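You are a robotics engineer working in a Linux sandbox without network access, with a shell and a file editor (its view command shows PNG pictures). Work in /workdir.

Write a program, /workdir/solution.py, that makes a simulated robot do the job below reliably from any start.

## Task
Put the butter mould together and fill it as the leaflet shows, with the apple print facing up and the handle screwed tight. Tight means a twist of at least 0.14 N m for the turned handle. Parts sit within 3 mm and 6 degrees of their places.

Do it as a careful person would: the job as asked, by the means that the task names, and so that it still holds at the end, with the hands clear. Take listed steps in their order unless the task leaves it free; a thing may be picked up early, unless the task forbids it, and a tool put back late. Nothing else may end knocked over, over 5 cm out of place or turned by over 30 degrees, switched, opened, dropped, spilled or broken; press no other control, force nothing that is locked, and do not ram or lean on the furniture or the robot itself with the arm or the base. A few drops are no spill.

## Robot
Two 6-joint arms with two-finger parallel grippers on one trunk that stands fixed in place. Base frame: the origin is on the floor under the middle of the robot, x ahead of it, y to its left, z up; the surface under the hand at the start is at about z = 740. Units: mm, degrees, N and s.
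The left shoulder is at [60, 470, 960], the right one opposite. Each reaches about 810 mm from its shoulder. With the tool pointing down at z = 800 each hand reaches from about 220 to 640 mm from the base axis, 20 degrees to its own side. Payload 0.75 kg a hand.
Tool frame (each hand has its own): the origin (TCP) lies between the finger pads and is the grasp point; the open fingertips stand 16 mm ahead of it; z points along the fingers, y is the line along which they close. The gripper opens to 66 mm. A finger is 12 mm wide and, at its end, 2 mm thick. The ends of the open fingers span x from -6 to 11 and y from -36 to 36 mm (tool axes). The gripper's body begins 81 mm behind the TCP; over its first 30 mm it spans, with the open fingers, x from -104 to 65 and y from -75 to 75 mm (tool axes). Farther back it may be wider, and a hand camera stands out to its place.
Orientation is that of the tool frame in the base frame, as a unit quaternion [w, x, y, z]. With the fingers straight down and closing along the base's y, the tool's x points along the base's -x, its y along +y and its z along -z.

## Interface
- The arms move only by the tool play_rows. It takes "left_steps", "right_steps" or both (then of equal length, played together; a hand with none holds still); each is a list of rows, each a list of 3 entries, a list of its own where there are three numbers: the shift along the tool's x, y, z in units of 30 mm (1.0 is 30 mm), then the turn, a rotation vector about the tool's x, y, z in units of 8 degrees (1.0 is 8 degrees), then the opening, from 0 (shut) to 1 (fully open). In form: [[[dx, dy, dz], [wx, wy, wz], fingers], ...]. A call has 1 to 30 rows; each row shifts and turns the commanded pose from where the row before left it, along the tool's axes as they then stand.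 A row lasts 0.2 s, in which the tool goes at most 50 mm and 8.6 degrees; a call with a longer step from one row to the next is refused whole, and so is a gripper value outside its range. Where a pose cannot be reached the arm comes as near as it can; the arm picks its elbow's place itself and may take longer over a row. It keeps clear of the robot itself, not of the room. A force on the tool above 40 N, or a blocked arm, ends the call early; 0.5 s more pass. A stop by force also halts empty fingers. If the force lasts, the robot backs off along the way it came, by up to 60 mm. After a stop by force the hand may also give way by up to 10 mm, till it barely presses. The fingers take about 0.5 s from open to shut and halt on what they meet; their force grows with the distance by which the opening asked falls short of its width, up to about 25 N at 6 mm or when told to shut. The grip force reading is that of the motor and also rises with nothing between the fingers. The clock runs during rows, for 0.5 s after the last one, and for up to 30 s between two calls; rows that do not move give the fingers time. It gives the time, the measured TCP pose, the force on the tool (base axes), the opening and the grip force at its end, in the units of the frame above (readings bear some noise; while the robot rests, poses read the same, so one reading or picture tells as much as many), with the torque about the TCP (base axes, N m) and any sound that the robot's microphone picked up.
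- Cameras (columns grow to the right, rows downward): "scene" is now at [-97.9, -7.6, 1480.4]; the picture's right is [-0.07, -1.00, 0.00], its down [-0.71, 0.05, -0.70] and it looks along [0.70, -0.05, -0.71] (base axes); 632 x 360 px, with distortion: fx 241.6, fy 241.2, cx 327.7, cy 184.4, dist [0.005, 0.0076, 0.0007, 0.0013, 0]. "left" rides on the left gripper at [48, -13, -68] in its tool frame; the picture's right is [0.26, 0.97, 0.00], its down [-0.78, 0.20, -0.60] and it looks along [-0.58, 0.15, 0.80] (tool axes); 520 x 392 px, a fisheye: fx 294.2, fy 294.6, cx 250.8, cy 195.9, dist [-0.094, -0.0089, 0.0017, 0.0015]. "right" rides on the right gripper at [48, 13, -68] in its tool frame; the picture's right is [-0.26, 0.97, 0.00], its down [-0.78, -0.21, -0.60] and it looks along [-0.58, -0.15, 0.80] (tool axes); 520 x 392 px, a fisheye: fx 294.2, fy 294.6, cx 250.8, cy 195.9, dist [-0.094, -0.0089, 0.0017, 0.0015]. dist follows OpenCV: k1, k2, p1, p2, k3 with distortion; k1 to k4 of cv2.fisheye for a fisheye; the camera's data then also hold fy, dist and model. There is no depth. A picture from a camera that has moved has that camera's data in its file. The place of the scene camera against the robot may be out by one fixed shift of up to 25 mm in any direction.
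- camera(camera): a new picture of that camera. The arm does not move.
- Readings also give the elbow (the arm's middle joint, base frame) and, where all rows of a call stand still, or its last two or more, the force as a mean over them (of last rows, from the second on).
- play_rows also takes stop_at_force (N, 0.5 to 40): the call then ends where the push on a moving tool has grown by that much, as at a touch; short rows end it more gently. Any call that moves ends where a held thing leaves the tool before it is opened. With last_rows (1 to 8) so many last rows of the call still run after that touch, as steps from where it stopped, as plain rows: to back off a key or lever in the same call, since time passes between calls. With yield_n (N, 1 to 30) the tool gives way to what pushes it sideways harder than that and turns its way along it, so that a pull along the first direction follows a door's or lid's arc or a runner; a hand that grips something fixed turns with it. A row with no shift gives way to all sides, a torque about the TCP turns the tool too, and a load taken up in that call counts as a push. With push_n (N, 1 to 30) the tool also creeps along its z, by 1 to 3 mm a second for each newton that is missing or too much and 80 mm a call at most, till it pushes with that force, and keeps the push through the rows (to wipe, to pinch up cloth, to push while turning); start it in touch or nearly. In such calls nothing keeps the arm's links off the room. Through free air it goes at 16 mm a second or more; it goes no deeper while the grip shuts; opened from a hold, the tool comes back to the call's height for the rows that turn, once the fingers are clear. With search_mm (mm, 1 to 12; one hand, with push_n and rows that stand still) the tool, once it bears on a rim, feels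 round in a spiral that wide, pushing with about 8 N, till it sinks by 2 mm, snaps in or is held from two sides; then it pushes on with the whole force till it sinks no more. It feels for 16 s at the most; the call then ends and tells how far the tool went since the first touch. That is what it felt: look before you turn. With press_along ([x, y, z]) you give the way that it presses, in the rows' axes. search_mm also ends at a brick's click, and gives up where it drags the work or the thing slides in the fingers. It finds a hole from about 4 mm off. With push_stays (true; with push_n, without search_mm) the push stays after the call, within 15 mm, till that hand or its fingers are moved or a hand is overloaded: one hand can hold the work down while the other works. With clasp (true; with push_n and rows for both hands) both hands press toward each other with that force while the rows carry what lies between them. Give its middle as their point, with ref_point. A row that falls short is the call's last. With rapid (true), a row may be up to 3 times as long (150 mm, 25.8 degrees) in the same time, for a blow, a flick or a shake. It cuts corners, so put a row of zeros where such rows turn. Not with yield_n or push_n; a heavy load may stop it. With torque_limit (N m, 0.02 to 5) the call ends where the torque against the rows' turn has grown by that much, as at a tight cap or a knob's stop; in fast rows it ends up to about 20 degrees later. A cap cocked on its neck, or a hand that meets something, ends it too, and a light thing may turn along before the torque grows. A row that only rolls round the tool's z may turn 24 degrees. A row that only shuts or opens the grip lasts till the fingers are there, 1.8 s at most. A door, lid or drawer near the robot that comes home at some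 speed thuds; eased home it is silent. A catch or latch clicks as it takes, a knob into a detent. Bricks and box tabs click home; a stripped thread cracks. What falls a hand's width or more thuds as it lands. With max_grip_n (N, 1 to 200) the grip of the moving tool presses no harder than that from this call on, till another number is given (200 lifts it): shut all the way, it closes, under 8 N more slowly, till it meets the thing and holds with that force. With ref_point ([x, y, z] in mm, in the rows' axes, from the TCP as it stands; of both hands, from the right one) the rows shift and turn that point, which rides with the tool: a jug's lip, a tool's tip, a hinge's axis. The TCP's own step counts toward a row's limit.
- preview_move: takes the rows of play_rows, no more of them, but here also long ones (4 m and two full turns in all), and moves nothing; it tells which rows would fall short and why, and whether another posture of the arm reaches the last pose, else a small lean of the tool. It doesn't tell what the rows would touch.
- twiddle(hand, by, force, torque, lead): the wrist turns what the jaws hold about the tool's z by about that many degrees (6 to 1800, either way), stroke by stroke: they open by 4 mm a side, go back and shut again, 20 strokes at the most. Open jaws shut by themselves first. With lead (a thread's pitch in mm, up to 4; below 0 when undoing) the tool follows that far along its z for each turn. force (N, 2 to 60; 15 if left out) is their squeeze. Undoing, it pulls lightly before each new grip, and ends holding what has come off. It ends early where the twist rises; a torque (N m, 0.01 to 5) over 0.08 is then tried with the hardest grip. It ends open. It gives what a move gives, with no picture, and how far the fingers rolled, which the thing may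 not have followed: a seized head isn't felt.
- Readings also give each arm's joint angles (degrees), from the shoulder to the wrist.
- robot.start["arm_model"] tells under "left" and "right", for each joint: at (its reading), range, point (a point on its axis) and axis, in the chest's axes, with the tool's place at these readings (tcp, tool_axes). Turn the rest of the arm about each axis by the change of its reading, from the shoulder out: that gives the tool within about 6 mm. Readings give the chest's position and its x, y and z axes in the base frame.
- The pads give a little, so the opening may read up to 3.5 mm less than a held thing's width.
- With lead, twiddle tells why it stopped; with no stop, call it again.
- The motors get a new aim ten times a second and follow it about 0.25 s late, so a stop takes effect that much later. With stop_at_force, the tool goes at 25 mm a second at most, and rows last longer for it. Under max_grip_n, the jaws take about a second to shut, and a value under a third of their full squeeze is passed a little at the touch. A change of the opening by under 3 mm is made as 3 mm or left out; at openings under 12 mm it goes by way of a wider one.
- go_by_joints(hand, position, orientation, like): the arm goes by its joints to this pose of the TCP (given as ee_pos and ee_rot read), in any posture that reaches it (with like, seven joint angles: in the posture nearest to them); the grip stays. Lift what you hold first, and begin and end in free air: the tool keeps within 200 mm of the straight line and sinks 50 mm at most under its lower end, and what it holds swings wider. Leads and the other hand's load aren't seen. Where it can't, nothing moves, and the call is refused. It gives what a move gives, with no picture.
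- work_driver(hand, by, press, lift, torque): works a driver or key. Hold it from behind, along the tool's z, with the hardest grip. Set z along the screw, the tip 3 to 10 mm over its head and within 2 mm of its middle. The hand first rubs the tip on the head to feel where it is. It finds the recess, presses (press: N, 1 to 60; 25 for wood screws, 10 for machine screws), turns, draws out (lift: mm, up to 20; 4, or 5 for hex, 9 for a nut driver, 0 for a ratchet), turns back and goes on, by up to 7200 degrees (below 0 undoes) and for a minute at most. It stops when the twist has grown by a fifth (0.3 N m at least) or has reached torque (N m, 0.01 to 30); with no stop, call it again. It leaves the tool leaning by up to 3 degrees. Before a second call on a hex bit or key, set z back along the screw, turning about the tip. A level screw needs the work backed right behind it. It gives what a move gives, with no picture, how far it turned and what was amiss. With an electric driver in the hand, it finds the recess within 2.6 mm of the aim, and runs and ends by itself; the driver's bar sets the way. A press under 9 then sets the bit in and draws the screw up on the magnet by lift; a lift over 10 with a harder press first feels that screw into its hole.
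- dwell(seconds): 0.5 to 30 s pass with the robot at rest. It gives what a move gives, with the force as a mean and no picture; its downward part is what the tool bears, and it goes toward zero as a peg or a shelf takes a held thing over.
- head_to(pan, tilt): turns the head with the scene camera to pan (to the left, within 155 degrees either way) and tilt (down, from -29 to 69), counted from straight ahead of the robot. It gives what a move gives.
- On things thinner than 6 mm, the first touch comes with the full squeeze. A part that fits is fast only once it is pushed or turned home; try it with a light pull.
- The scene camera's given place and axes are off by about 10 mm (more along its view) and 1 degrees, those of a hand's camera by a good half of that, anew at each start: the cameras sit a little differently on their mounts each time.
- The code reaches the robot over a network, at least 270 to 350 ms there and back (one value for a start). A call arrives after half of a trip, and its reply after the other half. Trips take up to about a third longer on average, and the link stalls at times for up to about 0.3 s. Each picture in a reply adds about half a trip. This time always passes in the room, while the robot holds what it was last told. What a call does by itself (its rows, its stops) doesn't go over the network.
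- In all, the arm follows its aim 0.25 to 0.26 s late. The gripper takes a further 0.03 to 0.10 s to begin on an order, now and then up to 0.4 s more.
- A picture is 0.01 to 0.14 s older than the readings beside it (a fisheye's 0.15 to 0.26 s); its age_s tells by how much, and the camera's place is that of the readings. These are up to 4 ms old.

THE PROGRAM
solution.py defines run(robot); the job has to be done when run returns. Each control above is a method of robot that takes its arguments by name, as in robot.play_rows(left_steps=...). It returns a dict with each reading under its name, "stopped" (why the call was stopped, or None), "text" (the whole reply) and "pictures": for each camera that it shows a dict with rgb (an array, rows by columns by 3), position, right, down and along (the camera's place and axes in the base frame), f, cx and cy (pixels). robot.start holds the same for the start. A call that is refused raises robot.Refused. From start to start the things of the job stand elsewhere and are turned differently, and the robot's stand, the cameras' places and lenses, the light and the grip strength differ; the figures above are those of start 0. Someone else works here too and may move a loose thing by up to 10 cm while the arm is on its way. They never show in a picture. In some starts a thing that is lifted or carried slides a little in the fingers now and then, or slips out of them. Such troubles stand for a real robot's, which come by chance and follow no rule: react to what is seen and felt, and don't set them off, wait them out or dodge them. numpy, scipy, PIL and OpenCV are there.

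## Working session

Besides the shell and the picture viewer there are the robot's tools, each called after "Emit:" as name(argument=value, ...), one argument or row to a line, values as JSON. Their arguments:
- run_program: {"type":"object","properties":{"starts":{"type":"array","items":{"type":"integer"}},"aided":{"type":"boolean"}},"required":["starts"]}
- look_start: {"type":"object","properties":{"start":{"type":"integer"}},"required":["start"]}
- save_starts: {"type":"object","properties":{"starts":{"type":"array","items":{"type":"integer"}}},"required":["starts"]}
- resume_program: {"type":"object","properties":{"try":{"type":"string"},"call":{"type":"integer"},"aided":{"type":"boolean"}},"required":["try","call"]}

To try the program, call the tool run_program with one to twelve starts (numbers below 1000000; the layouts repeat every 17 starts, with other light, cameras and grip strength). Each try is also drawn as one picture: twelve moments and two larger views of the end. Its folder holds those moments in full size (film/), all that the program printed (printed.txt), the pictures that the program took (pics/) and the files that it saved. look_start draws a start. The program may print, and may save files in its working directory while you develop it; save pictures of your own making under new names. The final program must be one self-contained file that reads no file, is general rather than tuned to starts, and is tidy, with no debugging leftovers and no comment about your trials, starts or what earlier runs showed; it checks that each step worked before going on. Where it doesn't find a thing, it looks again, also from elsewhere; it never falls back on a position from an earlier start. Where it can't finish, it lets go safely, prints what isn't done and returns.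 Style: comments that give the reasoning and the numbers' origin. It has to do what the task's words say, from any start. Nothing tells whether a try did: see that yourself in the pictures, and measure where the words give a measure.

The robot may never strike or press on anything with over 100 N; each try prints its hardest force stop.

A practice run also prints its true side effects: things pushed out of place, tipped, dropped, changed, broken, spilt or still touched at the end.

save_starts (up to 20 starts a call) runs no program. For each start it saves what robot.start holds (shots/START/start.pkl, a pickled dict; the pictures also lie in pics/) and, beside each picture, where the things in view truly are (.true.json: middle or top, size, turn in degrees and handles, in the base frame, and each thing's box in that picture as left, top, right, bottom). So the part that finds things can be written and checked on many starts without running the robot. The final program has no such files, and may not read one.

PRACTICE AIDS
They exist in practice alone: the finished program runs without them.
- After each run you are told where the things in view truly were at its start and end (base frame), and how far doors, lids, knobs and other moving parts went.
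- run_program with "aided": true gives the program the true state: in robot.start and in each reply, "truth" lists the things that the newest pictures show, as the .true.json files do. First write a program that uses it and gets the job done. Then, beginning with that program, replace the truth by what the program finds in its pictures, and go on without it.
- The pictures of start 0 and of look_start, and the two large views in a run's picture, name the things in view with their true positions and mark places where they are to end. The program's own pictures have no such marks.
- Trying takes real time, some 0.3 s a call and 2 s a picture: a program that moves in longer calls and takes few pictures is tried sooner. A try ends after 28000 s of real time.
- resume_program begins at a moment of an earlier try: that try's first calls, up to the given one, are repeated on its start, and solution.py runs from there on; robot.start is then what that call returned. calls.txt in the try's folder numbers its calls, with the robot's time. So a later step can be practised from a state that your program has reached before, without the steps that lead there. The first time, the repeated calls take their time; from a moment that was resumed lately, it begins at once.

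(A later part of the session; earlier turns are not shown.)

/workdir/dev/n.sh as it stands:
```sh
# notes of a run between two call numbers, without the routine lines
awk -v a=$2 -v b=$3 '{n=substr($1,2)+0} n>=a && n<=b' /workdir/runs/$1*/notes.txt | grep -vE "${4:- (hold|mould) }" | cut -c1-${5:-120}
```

View /workdir/tmp/a.png

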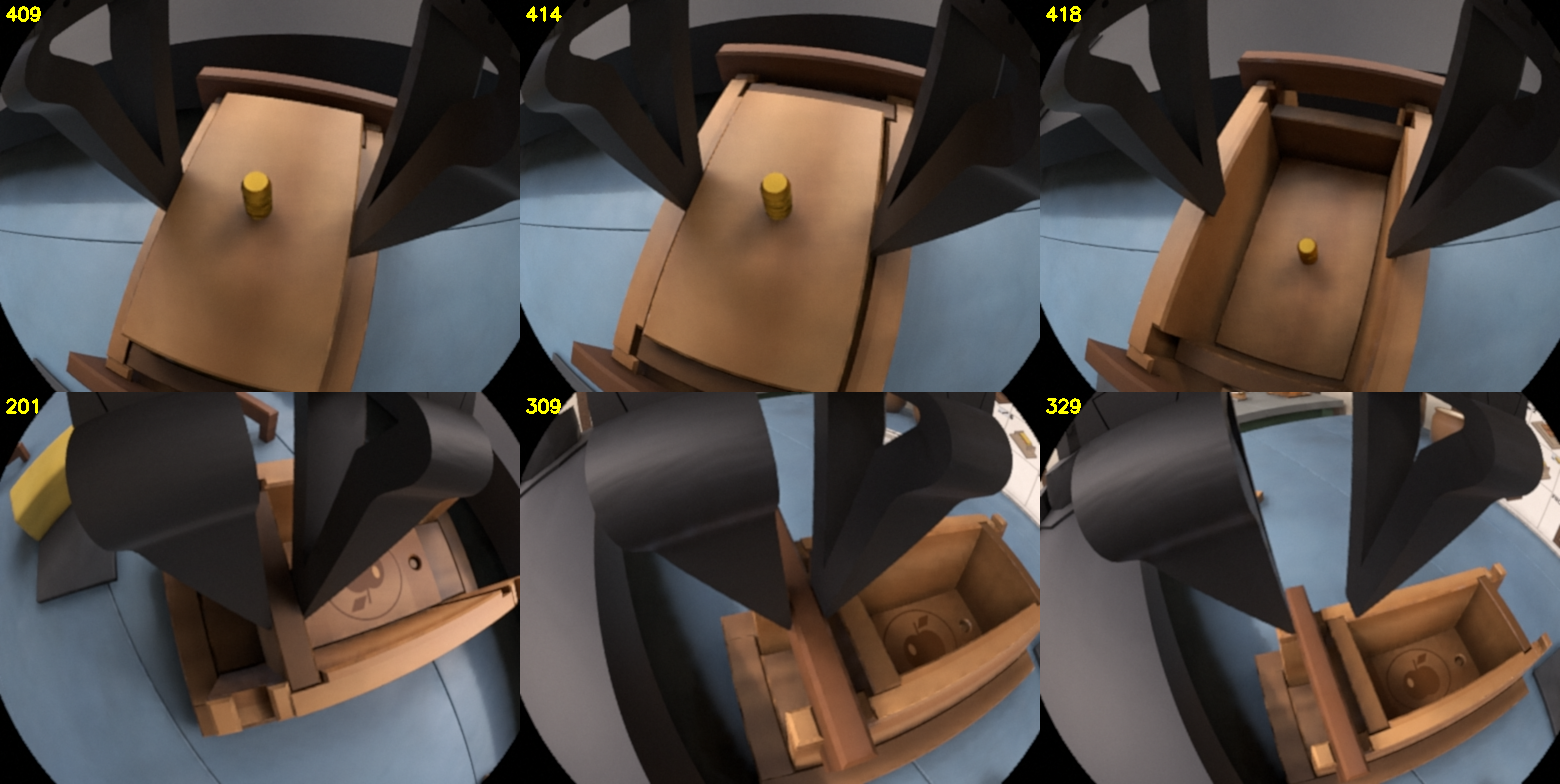

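```bash
cd /workdir && sh dev/n.sh 023_start11 108 350 ' (hold|mould|wait|gripped|find|anchor) |down [2345].' 100
```

```text
[109] confirm print 0.94 [-0.2 -0.1 0.0 0.0 -0.4 -0.2]
[109] seated print [-0.5 -0.3 0.4 0.0 -0.5 -0.3]
[109] plan side 0.18 left [3.5 0.0 64.0 0.0 180.0 0.0] 0
[112] confirm side 0.91 [0.4 1.1 0.1 -0.2 0.0 -0.0]
[116] confirm side 0.91 [-0.0 0.2 -0.2 -0.0 0.0 -0.1]
[118] at grip [-1.0 2.1 6.7 -0.6 -0.2 -0.2]
[118] TROUBLE the fingers do not get down to the side
[126] plan side 0.18 left [3.5 0.0 64.0 0.0 180.0 0.0] 0
[128] confirm side 0.91 [-0.1 1.0 -0.0 -0.1 0.1 -0.0]
[132] confirm side 0.93 [0.1 -0.0 0.0 -0.1 0.0 -0.0]
[134] at grip [0.3 1.1 2.8 -0.1 0.1 -0.0]
[145] hover [0.6 0.7 33.7 0.2 0.0 -0.2]
[149] hover [-1.8 -0.6 23.6 0.1 0.5 0.2]
[150] down 16 [1.9 -0.8 18.8 0.2 -0.4 -0.3] [-4.7 9.0 -0.3]
[152] down -4 [5.4 -0.1 5.8 0.1 -1.1 -0.2] [-1.4 2.9 7.6]
[153] feel : it sank and bears again, or is held from [-2.7, 5.1, -5.2]
[154] end [0.1 -0.7 0.8 0.6 0.3 0.3]
[157] confirm side 0.85 [-0.4 0.2 0.3 -0.1 0.3 0.2]
[157] seated side [-0.1 -0.0 0.6 0.0 0.3 0.2]
[157] plan side 0.0 left [-3.5 0.0 64.0 -180.0 0.0 0.0] 0
[160] confirm side 0.9 [-0.0 -3.8 0.3 0.2 -0.0 -0.0]
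[164] confirm side 0.9 [0.0 0.2 -0.1 0.0 -0.1 0.1]
[166] at grip [-0.3 -0.8 -2.2 0.2 -0.0 0.2]
[176] hover [-0.8 0.3 31.8 0.1 0.1 -0.0]
[178] hover [-0.0 -0.6 27.7 -0.0 -0.0 -0.1]
[179] down 16 [-0.1 1.4 14.8 0.1 -0.1 0.3] [-6.2 8.3 -1.1]
[181] down -4 [-2.7 -0.2 0.5 -0.0 0.5 0.2] [2.9 -4.4 6.9]
[182] end [-1.1 0.3 0.9 0.6 -0.7 0.0]
[186] confirm side 0.92 [0.9 -0.8 -0.2 -0.2 0.9 -0.4]
[186] seated side [-0.3 -0.0 -0.0 -0.2 1.0 -0.5]
[186] plan end 2.81 right [-0.0 -7.0 66.6 -110.4 -110.4 -29.6] -15
[190] confirm end 0.98 [-13.6 6.2 8.1 0.2 0.4 0.6]
[194] confirm end 0.9 [3.8 -3.6 2.4 -0.2 -0.2 0.3]
[196] at grip [-0.1 -0.3 0.8 0.1 -0.1 -0.0]
[208] hover [-0.3 0.4 77.8 0.1 0.2 -0.1]
[212] hover [1.1 -1.1 67.0 -0.3 -0.3 0.3]
[213] down 60 [-1.6 1.7 66.7 0.3 0.6 -0.2] [-1.4 -5.4 1.2]
[217] down 16 [-0.7 4.3 21.9 0.4 0.5 -0.3] [-2.7 -11.6 -0.2]
[219] down -4 [-2.1 2.1 4.0 0.4 0.6 -0.4] [-2.8 -2.8 3.4]
[220] feel None [-1.3, -0.8, -3.4]
[222] end [-1.5 1.3 1.7 1.5 0.8 -1.8]
[225] confirm end 0.76 [-0.3 -0.1 1.1 0.6 0.7 -1.0]
[225] seated end [-0.8 0.2 1.2 0.8 0.7 -1.9]
[225] plan end 0.29 right [0.0 4.6 59.8 119.3 -119.3 15.7] 0
[229] confirm end 0.75 [3.3 -8.9 0.5 1.8 12.7 -15.3]
[232] confirm end 0.95 [0.4 0.2 -0.5 -0.1 0.4 -0.1]
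[234] at grip [0.2 0.9 -2.0 -0.0 0.0 0.4]
[245] hover [1.8 -1.8 78.0 -0.8 -0.6 0.1]
[248] hover [0.4 -0.8 70.9 -0.3 -0.2 -0.2]
[249] down 60 [0.1 -0.2 60.1 -0.0 -0.0 0.1] [-0.4 0.5 -1.3]
[253] down 16 [1.3 2.9 15.8 0.2 -0.0 0.3] [-2.0 -2.9 1.0]
[255] feel None [0.6, -0.5, -3.3]
[257] end [2.4 1.9 10.6 -0.7 0.2 -0.3]
[264] hover [-0.1 0.0 74.1 -0.2 0.0 0.3]
[267] hover [-0.6 -0.1 71.9 -0.0 0.1 0.0]
[268] down 60 [0.8 -1.5 61.3 -0.2 -0.2 -0.0] [-0.2 1.5 0.7]
[272] down 16 [2.8 1.8 17.9 0.1 -0.1 0.3] [-3.4 -4.3 0.5]
[274] feel None [-0.2, 1.0, -1.6]
[276] end [5.7 2.8 13.1 -0.5 -0.5 0.2]
[281] hover [-0.7 0.5 74.8 0.2 0.1 -0.1]
[284] hover [-0.6 -0.2 70.8 -0.1 -0.2 -0.2]
[285] down 60 [1.0 1.4 60.8 -0.1 -0.1 0.3] [-1.7 -2.3 -0.2]
[289] down 16 [3.2 2.7 15.5 0.2 0.1 0.6] [-1.8 -2.5 -0.5]
[291] feel None [-0.1, 1.0, -1.6]
[293] end [6.2 2.1 13.1 -0.3 -0.4 0.3]
[295] TROUBLE the end does not go in
[303] set down [-2.5 0.1 0.8 -0.1 0.6 -0.1]
[306] confirm end 0.89 [0.6 0.4 0.8 -0.0 -0.0 0.1]
[306] plan end 0.06 right [0.0 3.9 60.1 124.7 -124.7 5.4] 0
[308] confirm end 0.93 [-0.4 0.4 -0.0 0.1 -0.0 0.1]
[311] confirm end 0.9 [-0.0 -0.4 0.5 -0.0 -0.0 -0.0]
[313] at grip [0.1 0.4 0.4 -0.1 0.0 -0.0]
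[323] hover [-0.8 0.6 74.1 -0.0 0.2 0.2]
[327] hover [1.8 0.7 70.3 -0.1 -0.1 0.1]
[328] down 60 [-0.0 -0.3 59.8 -0.1 0.0 0.2] [0.2 -0.9 0.6]
[332] down 16 [-0.1 -0.5 16.7 0.1 0.0 -0.0] [0.0 0.7 -0.6]
[334] down -4 [1.8 1.6 2.1 -0.1 -0.3 -0.1] [-2.1 -1.7 8.4]
[335] feel None [-2.5, -0.2, -1.1]
[337] end [1.4 1.7 1.5 -0.6 0.2 -1.0]
[341] confirm end 0.83 [-0.3 0.7 1.2 -0.7 0.6 -0.1]
[341] seated end [0.5 3.0 1.1 -0.6 0.6 -0.9]
[341] plan clamp 0.43 right [0.0 0.3 44.4 116.4 116.4 -20.5] 0
[344] confirm clamp 0.86 [-0.1 1.7 -0.6 0.1 0.0 0.1]
[348] confirm clamp 0.83 [-0.5 0.4 0.1 0.0 0.0 -0.0]
[349] at grip [0.5 -0.1 0.7 -0.1 -0.1 0.1]
```

```bash
cd /workdir && ls && wc -l src/* dev/* && cat src/a_geometry.py src/b_shapes.py
```

```text
__pycache__
ck60.pkl
ck80.pkl
dev
pics
runs
shots
solution.py
src
start0
tmp
   128 src/a_geometry.py
   173 src/b_shapes.py
   148 src/c_vision.py
   271 src/d_world.py
   146 src/e_find.py
   139 src/f_arm.py
   216 src/g_plan.py
   306 src/h_job.py
   210 src/i_steps.py
     1 dev/b.sh
    58 dev/ba.py
    74 dev/ba2.py
     6 dev/build.py
    44 dev/cal1.py
    43 dev/cal2.py
    10 dev/cl.py
    22 dev/crops.py
    43 dev/dbg.py
     5 dev/ed.py
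    25 dev/f1.py
    69 dev/fing.py
    12 dev/jl.py
    29 dev/k1.py
    19 dev/k2.py
    49 dev/kin.py
    21 dev/kin0.py
    27 dev/lay.py
    33 dev/models0.py
    16 dev/mont.py
     2 dev/n.sh
    13 dev/note.py
    19 dev/p1.py
    14 dev/p2.py
    19 dev/rec.py
    23 dev/rect.py
    56 dev/replay.py
     4 dev/show.py
  1752 dev/sol.py
    19 dev/t1.py
    18 dev/t2.py
    44 dev/t3.py
    18 dev/t4.py
    16 dev/t5.py
    19 dev/t6.py
    27 dev/t7.py
   138 dev/vis0.py
    43 dev/x_1.py
    13 dev/x_2.py
    30 dev/x_3.py
    36 dev/x_4.py
    17 dev/x_5.py
    18 dev/x_survey.py
    86 dev/xlib.py
  4787 total
import collections
import contextlib
import functools
import itertools
import re

import cv2
import numpy as np
from scipy.spatial.transform import Rotation

TABLE = 740.0  # height of the work top; all lengths are in mm, all angles in degrees


class Trouble(Exception):
    """A step could not be done as planned."""


# ------------------------------------------------------------------ geometry

def pose(R=None, p=None):
    T = np.eye(4)
    if R is not None:
        T[:3, :3] = R
    if p is not None:
        T[:3, 3] = p
    return T


def inv(T):
    return np.linalg.inv(T)


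def turn(x=0.0, y=0.0, z=0.0):
    """The pose turned by the rotation vector (x, y, z)."""
    return pose(cv2.Rodrigues(np.radians([x, y, z], dtype=float))[0])


def shift(x=0.0, y=0.0, z=0.0):
    return pose(None, (x, y, z))


def step(v):
    """The pose given by three shifts and a rotation vector."""
    return shift(*v[:3]) @ turn(*v[3:])


def unstep(T):
    return np.r_[T[:3, 3], Rotation.from_matrix(T[:3, :3]).as_rotvec(degrees=True)]


def apply(T, P):
    return np.asarray(P, float) @ T[:3, :3].T + T[:3, 3]


def adjoint(T):
    """Takes a small step in the axes of T to the same step in the axes that T is given in."""
    R, A = T[:3, :3], np.zeros((6, 6))
    A[:3, :3] = A[3:, 3:] = R
    A[:3, 3:] = np.radians(np.cross(T[:3, 3], R.T).T)
    return A


def unit(v):
    return v / (np.linalg.norm(v, axis=-1, keepdims=True) + 1e-12)


def heading(v):
    return float(np.degrees(np.arctan2(v[1], v[0])))


def wrap(angle):
    return (angle + 180.0) % 360.0 - 180.0


def flat(x, y, yaw, height=0.0):
    """The pose of a thing that stands level, so high above the table."""
    return shift(x, y, TABLE + height) @ turn(z=yaw)


def ramp(value, low, high):
    return np.clip((value - low) / (high - low), 0.0, 1.0)


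DOWN = turn(y=180)  # the tool pointing down, its camera on the side of -x

# ---------------------------------------------------------------- kinematics
# Link lengths and joint ranges are those of robot.start["arm_model"]. The left arm mirrors
# the right one in the signs of its readings only, so both use the same formulae here.

SHOULDER = {"left": np.array([60.0, 470.0, 960.0]), "right": np.array([60.0, -470.0, 960.0])}
UPPER_ARM, FOREARM, WRIST_TO_TCP, ELBOW_KINK = 305.85, 300.0, 199.73, 11.227
# Inside the ranges, and clear of the straight elbow and the straight wrist.
JOINT_LOW = np.array([-150.0, -90.0, 20.0, -120.0, 12.0, -172.0])
JOINT_HIGH = np.array([150.0, 69.5, 160.0, 120.0, 124.0, 172.0])
JOINT_MARGIN = np.array([30.0, 15.0, 35.0, 30.0, 25.0, 25.0])  # nearer to a limit than this, work gets awkward


def chain(side, q):
    """The tool's pose, and a point and the direction of each joint's axis."""
    waist = shift(*SHOULDER[side]) @ turn(z=q[0])
    elbow = waist @ turn(y=q[1] + ELBOW_KINK) @ shift(z=UPPER_ARM)
    wrist = elbow @ turn(y=q[2] - ELBOW_KINK) @ shift(z=FOREARM) @ turn(z=q[3])
    tool = wrist @ turn(y=q[4]) @ turn(z=q[5]) @ shift(z=WRIST_TO_TCP)
    points = np.array([T[:3, 3] for T in (waist, waist, elbow, wrist, wrist, wrist)])
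    axes = np.array([waist[:3, 2], waist[:3, 1], waist[:3, 1], wrist[:3, 2], wrist[:3, 1], tool[:3, 2]])
    return tool, points, axes


def solve_joints(side, T):
    """Joint angles (elbow up) for one tool pose or a stack of them; too far gives a straight elbow."""
    R = T[..., :3, :3]
    w = T[..., :3, 3] - WRIST_TO_TCP * R[..., 2] - SHOULDER[side]
    waist = np.arctan2(w[..., 1], w[..., 0])
    bend = np.arccos(np.clip(((w * w).sum(-1) - UPPER_ARM ** 2 - FOREARM ** 2) / (2 * UPPER_ARM * FOREARM), -1, 1))
    lean = (np.arctan2(np.hypot(w[..., 0], w[..., 1]), w[..., 2])
            - np.arctan2(FOREARM * np.sin(bend), UPPER_ARM + FOREARM * np.cos(bend)))
    x, y, z = np.moveaxis(R, (-2, -1), (0, 1))  # the tool's axes are turned back into the forearm's
    x, y = np.cos(waist) * x + np.sin(waist) * y, np.cos(waist) * y - np.sin(waist) * x
    x, z = np.cos(lean + bend) * x - np.sin(lean + bend) * z, np.cos(lean + bend) * z + np.sin(lean + bend) * x
    q = np.stack([waist, lean, bend, np.arctan2(y[2], x[2]), np.arccos(np.clip(z[2], -1, 1)), np.arctan2(z[1], -z[0])], -1)
    return np.degrees(q) + [0, -ELBOW_KINK, ELBOW_KINK, 0, 0, 0]


def joint_room(q):
    """How far the tightest joint is from its limit, in margins; below zero the pose is out of reach."""
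    return (np.minimum(q - JOINT_LOW, JOINT_HIGH - q) / JOINT_MARGIN).min(-1)


# -------------------------------------------------------------------- shapes

class Shape:
    """A solid made of boxes (x0, x1, y0, y1, z0, z1) and turned pieces (x, y, [(z, radius), ...]).

    It keeps points along its edges, each with the edge's direction and the normals of the two
    faces that meet there. Rings (x, y, z, radius) are circles that show on a top face.
    chamfer(x, y, z) gives the size of the chamfer on the outer edge at that place.
    """

    def __init__(self, colour, boxes=(), turned=(), rings=(), chamfer=lambda x, y, z: 0.0):
        self.colour = colour
        self.boxes = np.array([[b[0::2], b[1::2]] for b in boxes], float).reshape(-1, 2, 3)
        self.turned = [(np.array([x, y], float), np.array(profile, float)) for x, y, profile in turned]
        blocks = [[[*(c - p[:, 1].max()), p[0, 0]], [*(c + p[:, 1].max()), p[-1, 0]]] for c, p in self.turned]
        self.blocks = np.concatenate([self.boxes, np.reshape(blocks, (-1, 2, 3))])
        self.low, self.high = self.blocks[:, 0].min(0), self.blocks[:, 1].max(0)
        self.middle, self.radius = (self.low + self.high) / 2, np.linalg.norm(self.high - self.low) / 2
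        edges = [e for box in self.boxes for e in self._box_edges(box, chamfer)]
        for centre, profile in self.turned:
            line = np.vstack([[profile[0, 0], 0], profile, [profile[-1, 0], 0]])
            normals = unit(np.diff(line, axis=0)[:, ::-1] * [-1, 1])
            edges += [self._ring(*centre, z, r, a, b) for (z, r), a, b in zip(profile, normals, normals[1:])]
        edges += [self._ring(*ring, (1, 0), (1, 0)) for ring in rings]
        self.edge = np.concatenate([np.full(len(e[0]), i) for i, e in enumerate(edges)])
        self.points, self.along, self.face_a, self.face_b, self.convex = map(np.concatenate, zip(*edges))
        self.skin = self._skin()

    def _box_edges(self, box, chamfer):
        signs = np.array([(1, 1), (1, -1), (-1, 1), (-1, -1)])
        for axis, i, j in itertools.product(range(3), (0, 1), (0, 1)):
            d, u, v = np.roll(np.eye(3), -axis, axis=0)
            length = (box[1] - box[0]) @ d - 2
            n = int(length / 3.7) + 1
            P = np.outer(box[0] @ d + 1 + length * (np.arange(n) + 0.5) / n, d) + box[i] * u + box[j] * v
            # Of the four quarters round a real edge, one (convex) or three (concave) are solid.
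            solid = np.stack([self._in_boxes(P + 0.2 * (s * u + t * v)) for s, t in signs], 1)
            P, solid = P[solid.sum(1) % 2 == 1], solid[solid.sum(1) % 2 == 1]
            convex = solid.sum(1) == 1
            out = np.where(convex[:, None], -signs[solid.argmax(1)], signs[solid.argmin(1)])
            a, b, d, size = out[:, :1] * u, out[:, 1:] * v, np.tile(d, (len(P), 1)), (chamfer(*P.T) * convex)[:, None]
            cut, slant = size[:, 0] > 0, unit(a + b)
            yield P - size * b, d, a, np.where(cut[:, None], slant, b), convex
            yield [column[cut] for column in (P - size * a, d, slant, b, convex)]

    @staticmethod
    def _ring(x, y, z, radius, normal_a, normal_b):
        n = 24 if radius > 8 else 12
        angle = np.arange(n) * 2 * np.pi / n
        out, up = np.c_[np.cos(angle), np.sin(angle), np.zeros(n)], np.array([0.0, 0.0, 1.0])
        a, b = (rise * up + outward * out for rise, outward in (normal_a, normal_b))
        return [x, y, z] + radius * out, np.cross(up, out), a, b, np.ones(n, bool)

    def _in_boxes(self, P):
        return ((P[:, None] > self.boxes[:, 0]) & (P[:, None] < self.boxes[:, 1])).all(2).any(1)

    def _skin(self):
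        """Points spread through the solid, a little under its surface, for colour and clearance tests."""
        grids = [np.stack(np.meshgrid(*(np.linspace(a + 2, b - 2, int((b - a) / 12) + 2) for a, b in box.T)), -1)
                 for box in self.boxes]
        for centre, profile in self.turned:
            for z in np.linspace(profile[0, 0] + 2, profile[-1, 0] - 2, 5):
                grids.append(self._ring(*centre, z, np.interp(z, *profile.T) - 2, (0, 1), (0, 1))[0])
        return np.vstack([g.reshape(-1, 3) for g in grids])

    def outline(self, eye):
        """Edge points that face the eye: place, direction, outward direction (on the silhouette), edge number."""
        view = eye - self.points
        sees_a, sees_b = (self.face_a * view).sum(1) > 0, (self.face_b * view).sum(1) > 0
        out = unit(np.cross(self.along, view))
        out *= (np.sign((out * (self.face_a + self.face_b)).sum(1)) * (sees_a != sees_b))[:, None]
        keep = np.where(self.convex, sees_a | sees_b, sees_a & sees_b)
        keep &= (sees_a != sees_b) | (self.colour != "butter")  # the butter is rounded and shows its outline only
        parts = [(self.points[keep], self.along[keep], out[keep], self.edge[keep])]
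        for centre, profile in self.turned:
            for (z0, r0), (z1, r1) in zip(profile, profile[1:]):
                slope, t = (r1 - r0) / (z1 - z0), np.array([[0.2], [0.5], [0.8]])
                grazing = (r0 + slope * (eye[2] - z0)) / np.linalg.norm(eye[:2] - centre)
                for sign in (1, -1) if abs(grazing) < 1 else ():
                    angle = np.radians(heading(eye[:2] - centre)) + sign * np.arccos(grazing)
                    u = np.array([np.cos(angle), np.sin(angle)])
                    parts.append((np.c_[centre + (r0 + (r1 - r0) * t) * u, z0 + (z1 - z0) * t],
                                  np.tile(unit(np.r_[slope * u, 1]), (3, 1)), np.tile(unit(np.r_[u, -slope]), (3, 1)),
                                  np.full(3, self.edge[-1] + len(parts))))
        return [np.concatenate(column) for column in zip(*parts)]

    def hides(self, eye, P):
        """Which of the points lie behind the solid, seen from the eye."""
        far = np.linalg.norm(P - eye, axis=1)
        ray = (P - eye) / far[:, None] + 1e-9
        thin = 0.2  # lets the solid's own silhouette through
        a, b = ((corner - eye) / ray[:, None] for corner in (self.blocks[:, 0] + thin, self.blocks[:, 1] - thin))
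        enter, leave = np.minimum(a, b).max(2), np.minimum(np.maximum(a, b).min(2), far[:, None] - 2.5)
        hit = (enter < leave) & (leave > 0)
        for k, (centre, profile) in enumerate(self.turned, len(self.boxes)):
            i = np.nonzero(hit[:, k])[0]
            Q = eye + ray[i] * np.linspace(enter[i, k], leave[i, k], 16)[..., None]
            inside = np.linalg.norm(Q[..., :2] - centre, axis=-1) < np.interp(Q[..., 2], *profile.T) - 0.3
            hit[i, k] = inside.any(0)
        return hit.any(1)

    def distance(self, P):
        """Distance of each point from the solid, below zero inside it."""
        d = np.maximum(self.blocks[:, 0] - P[..., None, :], P[..., None, :] - self.blocks[:, 1])
        return (np.linalg.norm(np.maximum(d, 0), axis=-1) + np.minimum(d.max(-1), 0)).min(-1)


def both(*boxes, axis):
    """The boxes and their mirror images along x (axis 0) or y (axis 1)."""
    i = 2 * axis
    return [c for b in boxes for c in (b, (*b[:i], -b[i + 1], -b[i], *b[i + 2:]))]


def rack(length, width, slot, gap):
    """A plate with two slots, each between two rails."""
    rails = [(-length, length, y - 3, y + 3, 8, 18.7) for y in (slot - gap - 3, slot + gap + 3)]
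    return Shape("grey", [(-length, length, -width, width, 0, 8)] + both(*rails, axis=1))


# Sizes measured in close pictures. Each origin is the middle of the part's foot; the bottom
# edges are eased, so they show 1 mm above it. A side's grooves face its +y.
SHAPES = {
    "base": Shape("wood", [(-108, 108, -61.7, 61.7, 1, 13.7), (-89.3, 89.3, -29.1, 29.1, 13.7, 23.3)]
                  + both((-89.3, 89.3, 42.5, 61.7, 13.7, 23.3), axis=1) + both((89.3, 108, -61.7, 61.7, 13.7, 23.3), axis=0),
                  [(x, 0, [(23.3, 3.8), (31.7, 3.8), (33, 2.5)]) for x in (-39.1, 39.1)],
                  chamfer=lambda x, y, z: 0.8 * (abs(x) < 100) * (abs(y) < 50) * (z > 23)),
    "print": Shape("wood", [(-50.1, 50.1, -28.6, 28.6, 1, 12.3)], rings=[(x, 0, 12.3, 5.0) for x in (-39, 39)]),
    "side": Shape("wood", [(-51.25, 51.25, -6, 6, 1, 76)]
                  + both((51.25, 62.5, -6, 2.05, 1, 76), (62.5, 68.7, -6, 6, 1, 76), (68.7, 80, -6, 6, 1, 69.1),
                         (80, 88.2, -6, 6, 1, 76), axis=0),
                  chamfer=lambda x, y, z: 1.1 * (z > 75.5) * np.where(abs(x) < 50, y > 5.6, (abs(y) < 5.6) * (abs(abs(x) - 74) < 8))),
    "end": Shape("wood", [(-5, 5, -33, 33, 1, 65.5)]),
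    "clamp": Shape("wood", [(-5, 5, -42.6, 42.6, 18.2, 36.4)] + both((-5, 5, 42.6, 52.2, 1, 36.4), axis=1),
                   chamfer=lambda x, y, z: 1.5 * (z > 36) * (abs(x) > 4.4)),
    "butter": Shape("butter", [(-48.8, 48.8, -26.9, 26.9, 0, 44)], chamfer=lambda x, y, z: 1.6),
    "press": Shape("wood", [(-50.3, 50.3, -28.3, 28.3, 1, 15.5)], [(0, 0, [(15.5, 3.8), (29.2, 3.8), (30, 3)])]),
    "handle": Shape("wood", turned=[(0, 0, [(0, 12.8), (4, 12.8), (10, 9.9), (14.7, 9.9), (22.4, 16.7), (36.9, 16.7), (42, 10.1)])]),
    "slate": Shape("grey", [(-65, 65, -42, 42, 0, 7)]),
    "long rack": rack(70, 44, 28.2, 7.3),
    "short rack": rack(30, 41, 26.3, 6.3),
}


class Fingers:
    """The two fingers at one opening, as the hand's own camera sees them (measured in its pictures)."""

    colour = "dark"
    middle, radius = np.zeros(3), 40.0
    # Corners of one finger: x, distance outward from the pad's face, z.
    TIP = [(-1.3, -0.1, 16.0), (8.3, 0.0, 16.2), (8.3, 1.9, 16.4), (-1.3, 1.9, 16.0)]
    WAIST = [(-17.5, 4.2, -30.0), (15.0, 4.2, -30.0), (17.8, 21.5, -30.0), (-17.5, 21.5, -30.0)]
    ROOT = [(-32.0, 8.0, -72.0), (24.0, 8.0, -72.0), (26.0, 40.0, -72.0), (-32.0, 40.0, -72.0)]

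    def __init__(self, width):
        self.width = width
        self.corners = [(np.array([self.TIP, self.WAIST, self.ROOT]) + [0, width / 2, 0]) * [1, s, 1] for s in (1, -1)]
        self.skin = np.vstack([np.linspace(tip.mean(0), waist.mean(0), 12)[1:] for tip, waist, _ in self.corners])

    def outline(self, eye):
        parts = []
        for tip, waist, _ in self.corners:
            for a, b, n in ((tip[0], waist[0], 16), (tip[0], tip[1], 3), (tip[2], (tip[2] + 2 * waist[2]) / 3, 16)):
                P = np.linspace(a, b, n + 3)[2:-1]
                out = unit(np.cross(b - a, eye - P))
                out *= np.sign((out * (P - (tip.mean(0) + waist.mean(0)) / 2)).sum(1))[:, None]
                parts.append((P, np.tile(unit(b - a), (n, 1)), out, np.full(n, len(parts))))
        return [np.concatenate(column) for column in zip(*parts)]

    def hulls(self):
        """Points along the edges of each finger's two convex pieces."""
        return [np.linspace(c[i], c[i + 1], 6).reshape(-1, 3) for c in self.corners for i in (0, 1)]
```

```bash
cd /workdir && cat src/f_arm.py src/g_plan.py
```

```text
# -------------------------------------------------------------------- motion

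def read_pose(reply, side):
    w, x, y, z = reply[side + "_ee_rot"]
    return pose(Rotation.from_quat([x, y, z, w]).as_matrix(), reply[side + "_ee_pos"])


def between(A, B, n):
    """n poses on the straight way from A to B, the last one B."""
    turning = unstep(inv(A) @ B)[3:]
    return np.array([pose((A @ turn(*turning * t))[:3, :3], A[:3, 3] + t * (B - A)[:3, 3]) for t in np.arange(1, n + 1) / n])


class Arm(Linkage):
    """Drives one arm to true poses.

    Friction lets each joint rest anywhere within a band round its command, which is up to 10 mm at
    the tool. A shake of the command as wide as that band hardly moves the arm but takes it to the
    band's middle, to about 0.4 mm. What then still lacks (sag, load) is learnt and added.
    """

    BAND = np.array([0.3, 0.9, 0.9, 0.6, 0.6, 0.6])
    PHASE = np.array([1, 0, 2, 3, 0, 1])  # in rows, four to a shake; chosen so that the joints do not add up
    SAG = np.array([0.0, -0.4, 0.0, 0.0, 0.0, 0.0])  # what the command has to add against the arm's weight

    def __init__(self, world, robot, side):
        self.robot, self.command = robot, read_pose(robot.start, side)
        super().__init__(world, side, solve_joints(side, self.command))
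        self.opening, self.width = 66.0, robot.start[side + "_gripper_width"]
        self.bias, self.adrift = self.SAG.copy(), False  # adrift: the robot's command is known only roughly
        self.parked, self.held, self.grip = False, None, None

    def pose(self):
        return self.tool.pose()

    def call(self, control, **options):
        """Runs one of the robot's controls. Returns why it ended early, if it did."""
        reply = getattr(self.robot, control)(**options)
        for arm in self.world.arms:
            arm.moved_to(solve_joints(arm.side, read_pose(reply, arm.side)))
            arm.width = reply[arm.side + "_gripper_width"]
        self.reply = reply
        why = reply["stopped"] or next((key for key in reply if "out of reach" in key), None)
        if why or control == "twiddle" or "push_n" in options:
            self.command, self.adrift = read_pose(reply, self.side), "the commanded pose is now the measured" not in str(why)
        return why

    def play(self, commands, pace=1.0, **options):
        """Plays a list of commanded poses as rows."""
        rows, poses = [], []
        for target in commands:
            v = unstep(inv(self.command) @ target)
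            n = int(max(np.linalg.norm(v[:3]) / 48, np.linalg.norm(v[3:]) / 8.4) / pace) + 1  # a row's limits
            for T in between(self.command, target, n):
                v, self.command = unstep(inv(self.command) @ T), T
                rows.append([(v[:3] / 30).tolist(), (v[3:] / 8).tolist(), self.opening / 66])
                poses.append(T)
        for i in range(0, len(rows), 30):
            why = self.call("play_rows", **{self.side + "_steps": rows[i:i + 30]}, **options)
            stop = re.match(r"stopped in row (\d+).*force on the tool passed", why or "")
            if stop and pace > 0.1:
                # Far out, friction and load alone can read as 40 N; going on slowly cures that.
                note("FORCE", why[:18], self.side, self.q)
                return self.play(poses[i + int(stop[1]) - 1:], 0.12 if pace == 1 else 0.06, **options)
            if why:
                raise Trouble(why)

    def follow(self, path):
        self.play([chain(self.side, q)[0] for q in np.clip(path + self.bias, JOINT_LOW - 4, JOINT_HIGH + 0.3)])

    def sweep(self, corners, pace):
        """Goes through joint readings at an even pace (mm a row), easing in and out, since jerks read as forces."""
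        corners = [self.q, *corners]
        fine = np.vstack([[self.q]] + [np.linspace(a, b, 13)[1:] for a, b in zip(corners, corners[1:])])
        tips = np.array([chain(self.side, q)[0][:3, 3] for q in fine])
        rows = np.maximum(np.linalg.norm(np.diff(tips, axis=0), axis=1) / pace,
                          (np.abs(np.diff(fine, axis=0)) / [4, 4, 4, 6, 6, 7]).max(1))
        rows = np.r_[0, np.cumsum(rows + 1e-9)]
        n = int(rows[-1]) + 3
        ease = np.minimum(np.minimum(np.arange(1, n + 1), np.arange(n, 0, -1)), 2.5)
        path = np.array([np.interp(np.cumsum(ease) / ease.sum() * rows[-1], rows, c) for c in fine.T]).T
        path[1:-1] = (path[:-2] + 2 * path[1:-1] + path[2:]) / 4
        self.follow(path + 0.7 * self.BAND * np.clip(np.diff(path, axis=0, prepend=[self.q]) * 5, -1, 1))

    def travel(self, goal):
        """Goes to joint readings by a clear way."""
        self.sweep(route(self, goal), 10.0 if self.laden() else 16.0 if self.held else 30.0)

    def laden(self):
        return self.held is not None and self.held.kind == "base"

    def line(self, T, pace=4.0, start=None):
        """Goes straight to a true pose, so many mm a row, under a shake that dies away there. Returns what the joints lack."""
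        start = self.pose() if start is None else start
        v = unstep(inv(start) @ T)
        poses = between(start, T, int(max(np.linalg.norm(v[:3]) / pace, np.linalg.norm(v[3:]) / (0.5 * pace))) + 2)
        path = self.joints_for(np.array([*poses, *[T] * 10]))
        if joint_room(path).min() < -0.1:
            raise Trouble(f"the {self.side} arm cannot reach")
        k, band = np.arange(len(path))[:, None], self.BAND * (0.4 if self.laden() else 1.0)
        self.follow(path + band * np.minimum((len(path) - 1 - k) / 12, 1) * np.cos((k + self.PHASE) * np.pi / 2))
        return path[-1] - self.q

    def settle(self, T, within=1.5, tries=3):
        """Goes straight to a pose in free air and corrects until it is that near (twice as much in height)."""
        for _ in range(tries):
            self.bias += 0.8 * np.clip(self.line(T), -2.5, 2.5)  # not all of it: the shake has its own scatter
            if self.adrift:
                self.command, self.bias, self.adrift = chain(self.side, self.q + self.SAG)[0], self.SAG.copy(), False
            if np.linalg.norm((self.pose() - T)[:3, 3] * [1, 1, 0.5]) < within:
                break

    def feel_in(self, force, width):
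        """Presses down and feels round in a spiral until the held part sinks into its place."""
        why = self.call("play_rows", **{self.side + "_steps": [[[0, 0, 0], [0, 0, 0], self.opening / 66]] * 5},
                        push_n=force, search_mm=width, press_along=(-self.command[2, :3]).tolist())
        note("feel", why and why[28:70], self.reply.get(f"the {self.side} tool went since the first touch"))
        self.anchor()

    def anchor(self):
        """After a push the robot's command is not known; a stop at the lightest touch sets it to the measured pose."""
        if self.adrift:
            why = self.call("play_rows", **{self.side + "_steps": [[(-self.command[2, :3] / 30).tolist(), [0, 0, 0], self.opening / 66]] * 6},
                            stop_at_force=0.5)
            note("anchor", why and why[:50], self.adrift)
            if not why:
                self.command = read_pose(self.reply, self.side)

    def set_opening(self, width, **options):
        self.opening = float(np.clip(width, 0, 66))
        self.play([self.command] * 3, **options)

    def picture(self, mask=True):
        picture = Picture(self.robot.camera(camera=self.side)["pictures"][self.side], self)
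        if mask:
            self.world.mask_robot(picture)
        return picture


# ------------------------------------------------------------------ planning

@functools.lru_cache(maxsize=64)
def hand_points(width):
    """Points over the hand in tool axes, and the room that each needs: none at the tips, more farther back."""
    fingers = [np.linspace(c[i], c[i + 1], n).reshape(-1, 3) for c in Fingers(width).corners for i, n in ((0, 9), (1, 4))]
    body = [(x, y, z) for x in np.linspace(-104, 65, 9) for y in np.linspace(-75, 75, 8) for z in (-81, -130)
            if z == -81 or x in (-104, 65) or abs(y) == 75]
    camera = [(x, y, z) for x, z in ((45, -66), (66, -54), (78, -73)) for y in (-35, -12, 12, 35)]
    P = np.vstack([*fingers, body, camera])
    return P, np.minimum(0.06 * np.linalg.norm(P[:, ::2] - [3.5, 16], axis=1), 6.0)


HAND = Shape("dark", [(-104, 78, -78, 78, -230, -54), (-25, 22, -65, 65, -54, 16)])  # a hand as an obstacle to the other


def clearance(world, P, ignore=()):
    """How far each point is from the table, from what stands on it, and from the robot's trunk and shoulders."""
    x, y, z = np.moveaxis(P, -1, 0)
    room = np.min([z - TABLE - world.relief[cells(P)], np.maximum(x - 175, z - 832), np.hypot(x - 60, abs(y) - 470) - 115], 0)
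    for body in world.bodies:
        if body not in ignore:
            near = np.linalg.norm(P - body.middle(), axis=-1) < body.shape.radius + np.minimum(room, 40)
            room[near] = np.minimum(room[near], body.shape.distance(apply(inv(body.pose()), P[near])))
    return room


def gaps(body, poses, others):
    """Seen from above, how far the body and its riders keep from the others at each of the poses; -1 off the table."""
    taken = np.zeros(GRID.shape[:2], np.uint8)
    for other in others:
        if not other.rides_on(body):
            cv2.fillConvexPoly(taken, cv2.convexHull(np.int32(cells(apply(other.pose(), other.shape.points))[::-1]).T.copy()), 1)
    room = np.where(body.world.free, CELL * cv2.distanceTransform(1 - taken, cv2.DIST_L2, 3).clip(0, 50), -1)
    P = np.vstack([apply(inv(body.pose()) @ b.pose(), np.vstack([b.shape.points[::3], b.shape.skin[::3]])) for b in body.group()])
    return room[cells(P @ poses[:, :3, :3].transpose(0, 2, 1) + poses[:, None, :3, 3])].min(1)


def leaning(x, y, z, azimuth, lean):
    """The tool pose whose fingertips reach down to a point, leaning toward an azimuth with the camera underneath."""
    return shift(x, y, z + 5 * abs(np.sin(np.radians(lean)))) @ turn(z=azimuth) @ turn(y=-lean) @ DOWN @ shift(-3.5, 0, -16)


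class Grip:
    """One way to pinch a part: the tool's pose in the part's axes before the fingers shut, and after."""

    def __init__(self, before, after, width, cost, skew=0):
        self.before, self.after, self.width, self.cost, self.skew = before, after, width, cost, skew
        self.gape = width and min(width + 16 + 0.8 * abs(skew), 66.0)  # the opening with which to come down


def pinches(places, top, depth, azimuth, width, skews=(0,), cost=0.0, roll=0):
    """Grips that go so deep under the top at places (x, y), closing across the azimuth.

    The pads stay flat on the part however the hand leans about the closing line, and leaning outward
    adds up to 120 mm of reach. A part may also be met askew or rolled: it turns as the fingers shut.
    """
    grips = []
    for (x, y), way, lean, skew in itertools.product(places, (azimuth, azimuth + 180), range(-30, 51, 5), skews):
        place = shift(x, y, top - depth) @ turn(z=way)
        G = leaning(0.5 * depth * np.tan(np.radians(lean)), 0, 0, 0, lean)
        grips.append(Grip(place @ turn(z=skew) @ turn(x=roll) @ G, place @ G, width,
                          cost + np.hypot(x, y) / 30 + (lean / 35) ** 2 + abs(skew) / 25 + 0.5 * bool(skew), skew))
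    return grips


def pinches_round(places, top, depth, width, cost):
    """Grips from all sides, for a peg; without a width, the shut fingers are set on the places."""
    return [g for azimuth in range(0, 180, 15) for g in pinches(places, top, depth, azimuth, width, cost=cost)]


def knob_pinches(pitches, skews=(0,)):
    """Grips across the handle's knob; the pitch is the angle between the hand and the handle's axis."""
    return [Grip(shift(z=29.5) @ turn(x=skew) @ G, shift(z=29.5) @ G, 33.4, abs(skew) / 25, skew)
            for pitch, way, skew in itertools.product(pitches, (0, 180), skews)
            for G in [turn(y=pitch) @ turn(z=way) @ DOWN @ shift(-3, 0, -6)]]


def along(*xs):
    return [(x, 0) for x in xs]


def across(*ys):
    return [(0, y) for y in ys]


# Grips that carry a part. The base is taken by the ridge between its slots.
GRIPS = {
    "base": pinches(along(0, -20, 20), 23.5, 7.5, 0, 58),
    "print": pinches(along(0, -20, 20, -35, 35), 12, 9.5, 0, 57)
    + [g for roll in (-4, 4) for g in pinches(along(0, -20, 20, -35, 35), 12, 8.5, 0, 57, cost=1.5, roll=roll)],
    "side": pinches(along(0, -20, 20, -36, 36), 76, 28, 0, 12, (0, -12, 12)),
    "end": pinches(across(0, -10, 10), 66, 22, 90, 10) + pinches(across(0, -10, 10), 66, 14, 90, 10, (0, -15, 15), 0.5),
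    "clamp": pinches(across(0, -18, 18, -32, 32), 37, 10.5, 90, 10, (0, -15, 15, -30, 30, -45, 45)),
    "butter": pinches(along(0, -12, 12), 44, 12, 0, 54),
    "press": pinches(along(0, -20, 20), 16, 8.5, 0, 56.5) + pinches_round(along(0), 30, 11, 7.5, 1.5),
    "handle": knob_pinches(np.arange(40, 141, 2.5)),
}
# Holds that are only good for sliding a thing along the table. The print board is hooked by a hole.
SLIDING_GRIPS = {
    "base": pinches(along(-60, 60, -78, 78), 23.5, 7.5, 0, 58) + pinches_round(along(-39, 39), 33, 7, 7.5, 1.0),
    "print": pinches_round(along(-39, 39), 12.8, 0, 0, 0.0),
    "end": pinches(across(0, -10, 10), 66, 14, 90, 10, (-25, 25), 0.5),
    "handle": knob_pinches(np.arange(40, 141, 5), (-20, 20, -35, 35, -50, 50)),
}
SCREWING_GRIPS = [Grip(G, G, 33.4, 0.0) for way in range(0, 360, 15) for G in [shift(z=29.5) @ turn(z=way) @ DOWN]]
APPROACH = 45.0  # a grip or a seat is come to from this far above


def reach_cost(arm, T, rise=APPROACH):
    """The cost of working at and above each tool pose: it rises toward the joints' limits and is infinite at them."""
    room = np.minimum(joint_room(arm.joints_for(T)), joint_room(arm.joints_for(shift(z=max(rise, APPROACH)) @ T)))
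    return np.where(room > 0.08, 2 * (1 - np.minimum(room, 1)) ** 2, np.inf)


@contextlib.contextmanager
def supposing(body, T):
    """Plan as though the body, and all that rides on it, stood at T."""
    local = body.local
    body.set_pose(T)
    yield
    body.local = local


def crowding(world, tool, opening):
    """The cost of the hand's being near things at a tool pose and on the way down to it."""
    P, need = hand_points(opening)
    P = apply(tool, P)
    room = (clearance(world, np.array([P, P + [0, 0, APPROACH / 2]])) - need).min(0)
    return np.inf if room.min() < 0 else 0.7 * ramp(room[need > 3].min(), 8, 0)


def best_transfer(world, body, grips, goals, goal_cost=0.0, rise=APPROACH):
    """The cheapest (cost, arm, grip, goal's number) that takes the body from where it is to one of the goals."""
    start, goals = body.pose(), np.reshape(goals, (-1, 4, 4))
    before, after, cost = (np.array([getattr(g, name) for g in grips]) for name in ("before", "after", "cost"))
    costs = np.full((2, len(goals), len(grips)), np.inf)
    for arm, table in zip(world.arms, costs):
        here = cost + reach_cost(arm, start @ before)
        able = np.isfinite(here)
        table[:, able] = here[able] + reach_cost(arm, goals[:, None] @ after[able], rise) + np.reshape(goal_cost, (-1, 1))
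    best, crowd, tries = (np.inf, None, None, None), {}, 1500
    for a, k, i in zip(*np.unravel_index(np.argsort(costs, axis=None), costs.shape)):
        if costs[a, k, i] >= best[0] or not tries:
            break
        if i not in crowd:
            crowd[i] = crowding(world, start @ before[i], grips[i].gape)
        if costs[a, k, i] + crowd[i] < best[0]:
            tries -= 1
            with supposing(body, goals[k]):
                total = costs[a, k, i] + crowd[i] + crowding(world, goals[k] @ after[i], grips[i].width and grips[i].width + 5)
            if total < best[0]:
                best = total, world.arms[a], grips[i], k
    return best


def onward_cost(arms, grips, starts, goals, rise=APPROACH):
    """For each of the starts, the cost of the best transfer to one of the goals, by reach alone."""
    before, after, cost = (np.array([getattr(g, name) for g in grips]) for name in ("before", "after", "cost"))
    best = np.full(len(starts), np.inf)
    for arm in arms:
        there = cost + reach_cost(arm, goals[:, None] @ after, rise).min(0)
        for i in np.argsort(there)[:min(np.isfinite(there).sum(), 150)]:
            best = np.minimum(best, there[i] + reach_cost(arm, starts @ before[i]))
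    return best


def within_reach(arm, T, back):
    """The joints for pose T, drawn back toward the shoulder by so much (to no nearer than 420 mm), and
    as much more as it takes."""
    inward = (SHOULDER[arm.side] - T[:3, 3]) * [1, 1, 0]
    back = np.clip(np.linalg.norm(inward) - 420, 0, back)
    q = arm.joints_for(np.array([shift(*unit(inward) * d) @ T for d in np.arange(back, back + 200, 8)]))
    return q[np.argmax(joint_room(q) > 0.05)]


def route(arm, goal):
    """Joint corners of the lowest way to the goal's joints on which the hand and its load keep clear."""
    def room(points):
        return np.minimum(clearance(arm.world, points, load), HAND.distance(apply(inv(arm.other.pose()), points))) - need

    P, need = hand_points(max(arm.opening, arm.width))
    load = arm.tool.group()
    for body in load:
        P = np.vstack([P, apply(inv(arm.pose()) @ body.pose(), body.shape.points[::2])])
    need, ends, best = np.pad(need, (0, len(P) - len(need))), (arm.pose(), arm.pose_at(goal)), (-np.inf, None)
    for back, rise in itertools.product((0, 130), (0, 25, 50, 80, 110, 150, 190)):
        lifts = [max(min(U[2, 3] for U in ends) + rise - T[2, 3], 0) for T in ends]
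        corners = [within_reach(arm, shift(z=lift) @ T, back) for T, lift in zip(ends, lifts) if lift > 5 or back] + [goal]
        path = np.vstack([np.linspace(a, b, int(np.abs(b - a).max() / 2) + 2)[1:] for a, b in zip([arm.q, *corners], corners)])
        cloud = np.array([apply(arm.pose_at(q), P) for q in path])
        # Each point keeps 18 mm, except that it may come and go from wherever it begins and ends.
        allowed = [room(apply(T, P)) - 3 + 0.25 * np.linalg.norm(cloud - apply(T, P), axis=-1) for T in ends]
        spare = (room(cloud) - np.minimum(np.minimum(*allowed), 18)).min()
        if spare >= 0:
            return corners
        best = max(best, (spare, corners), key=lambda option: option[0])
    if best[0] < -10:
        raise Trouble(f"no clear way for the {arm.side} arm")
    return best[1]


def viewpoint(arm, point, distance, swing=0):
    """Joints that put a point in the free upper half of the camera's picture, the hand swung by about so much."""
    azimuth = heading(point - SHOULDER[arm.side]) + swing
    direction = unit(np.array([-0.38, -0.008 * arm.camera.local[1, 3], 0.92]))
    options = np.array(list(itertools.product(range(-90, 91, 15), range(-20, 31, 10), range(0, 151, 30))))
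    T = np.array([shift(*point) @ turn(z=azimuth + a) @ turn(y=-10 - b) @ DOWN
                  @ shift(*-arm.camera.local[:3, 3] - (distance + c) * direction) for a, b, c in options])
    cost = reach_cost(arm, T) + ((options / [40, 25, 60]) ** 2).sum(1) + ramp(arm.joints_for(T)[:, 2], 125, 150) * 3
    for i in np.argsort(cost)[:np.isfinite(cost).sum()]:
        if clearance(arm.world, apply(T[i], hand_points(arm.width)[0])).min() > 35:
            return arm.joints_for(T[i])
    raise Trouble(f"the {arm.side} hand finds no place to look from")
```

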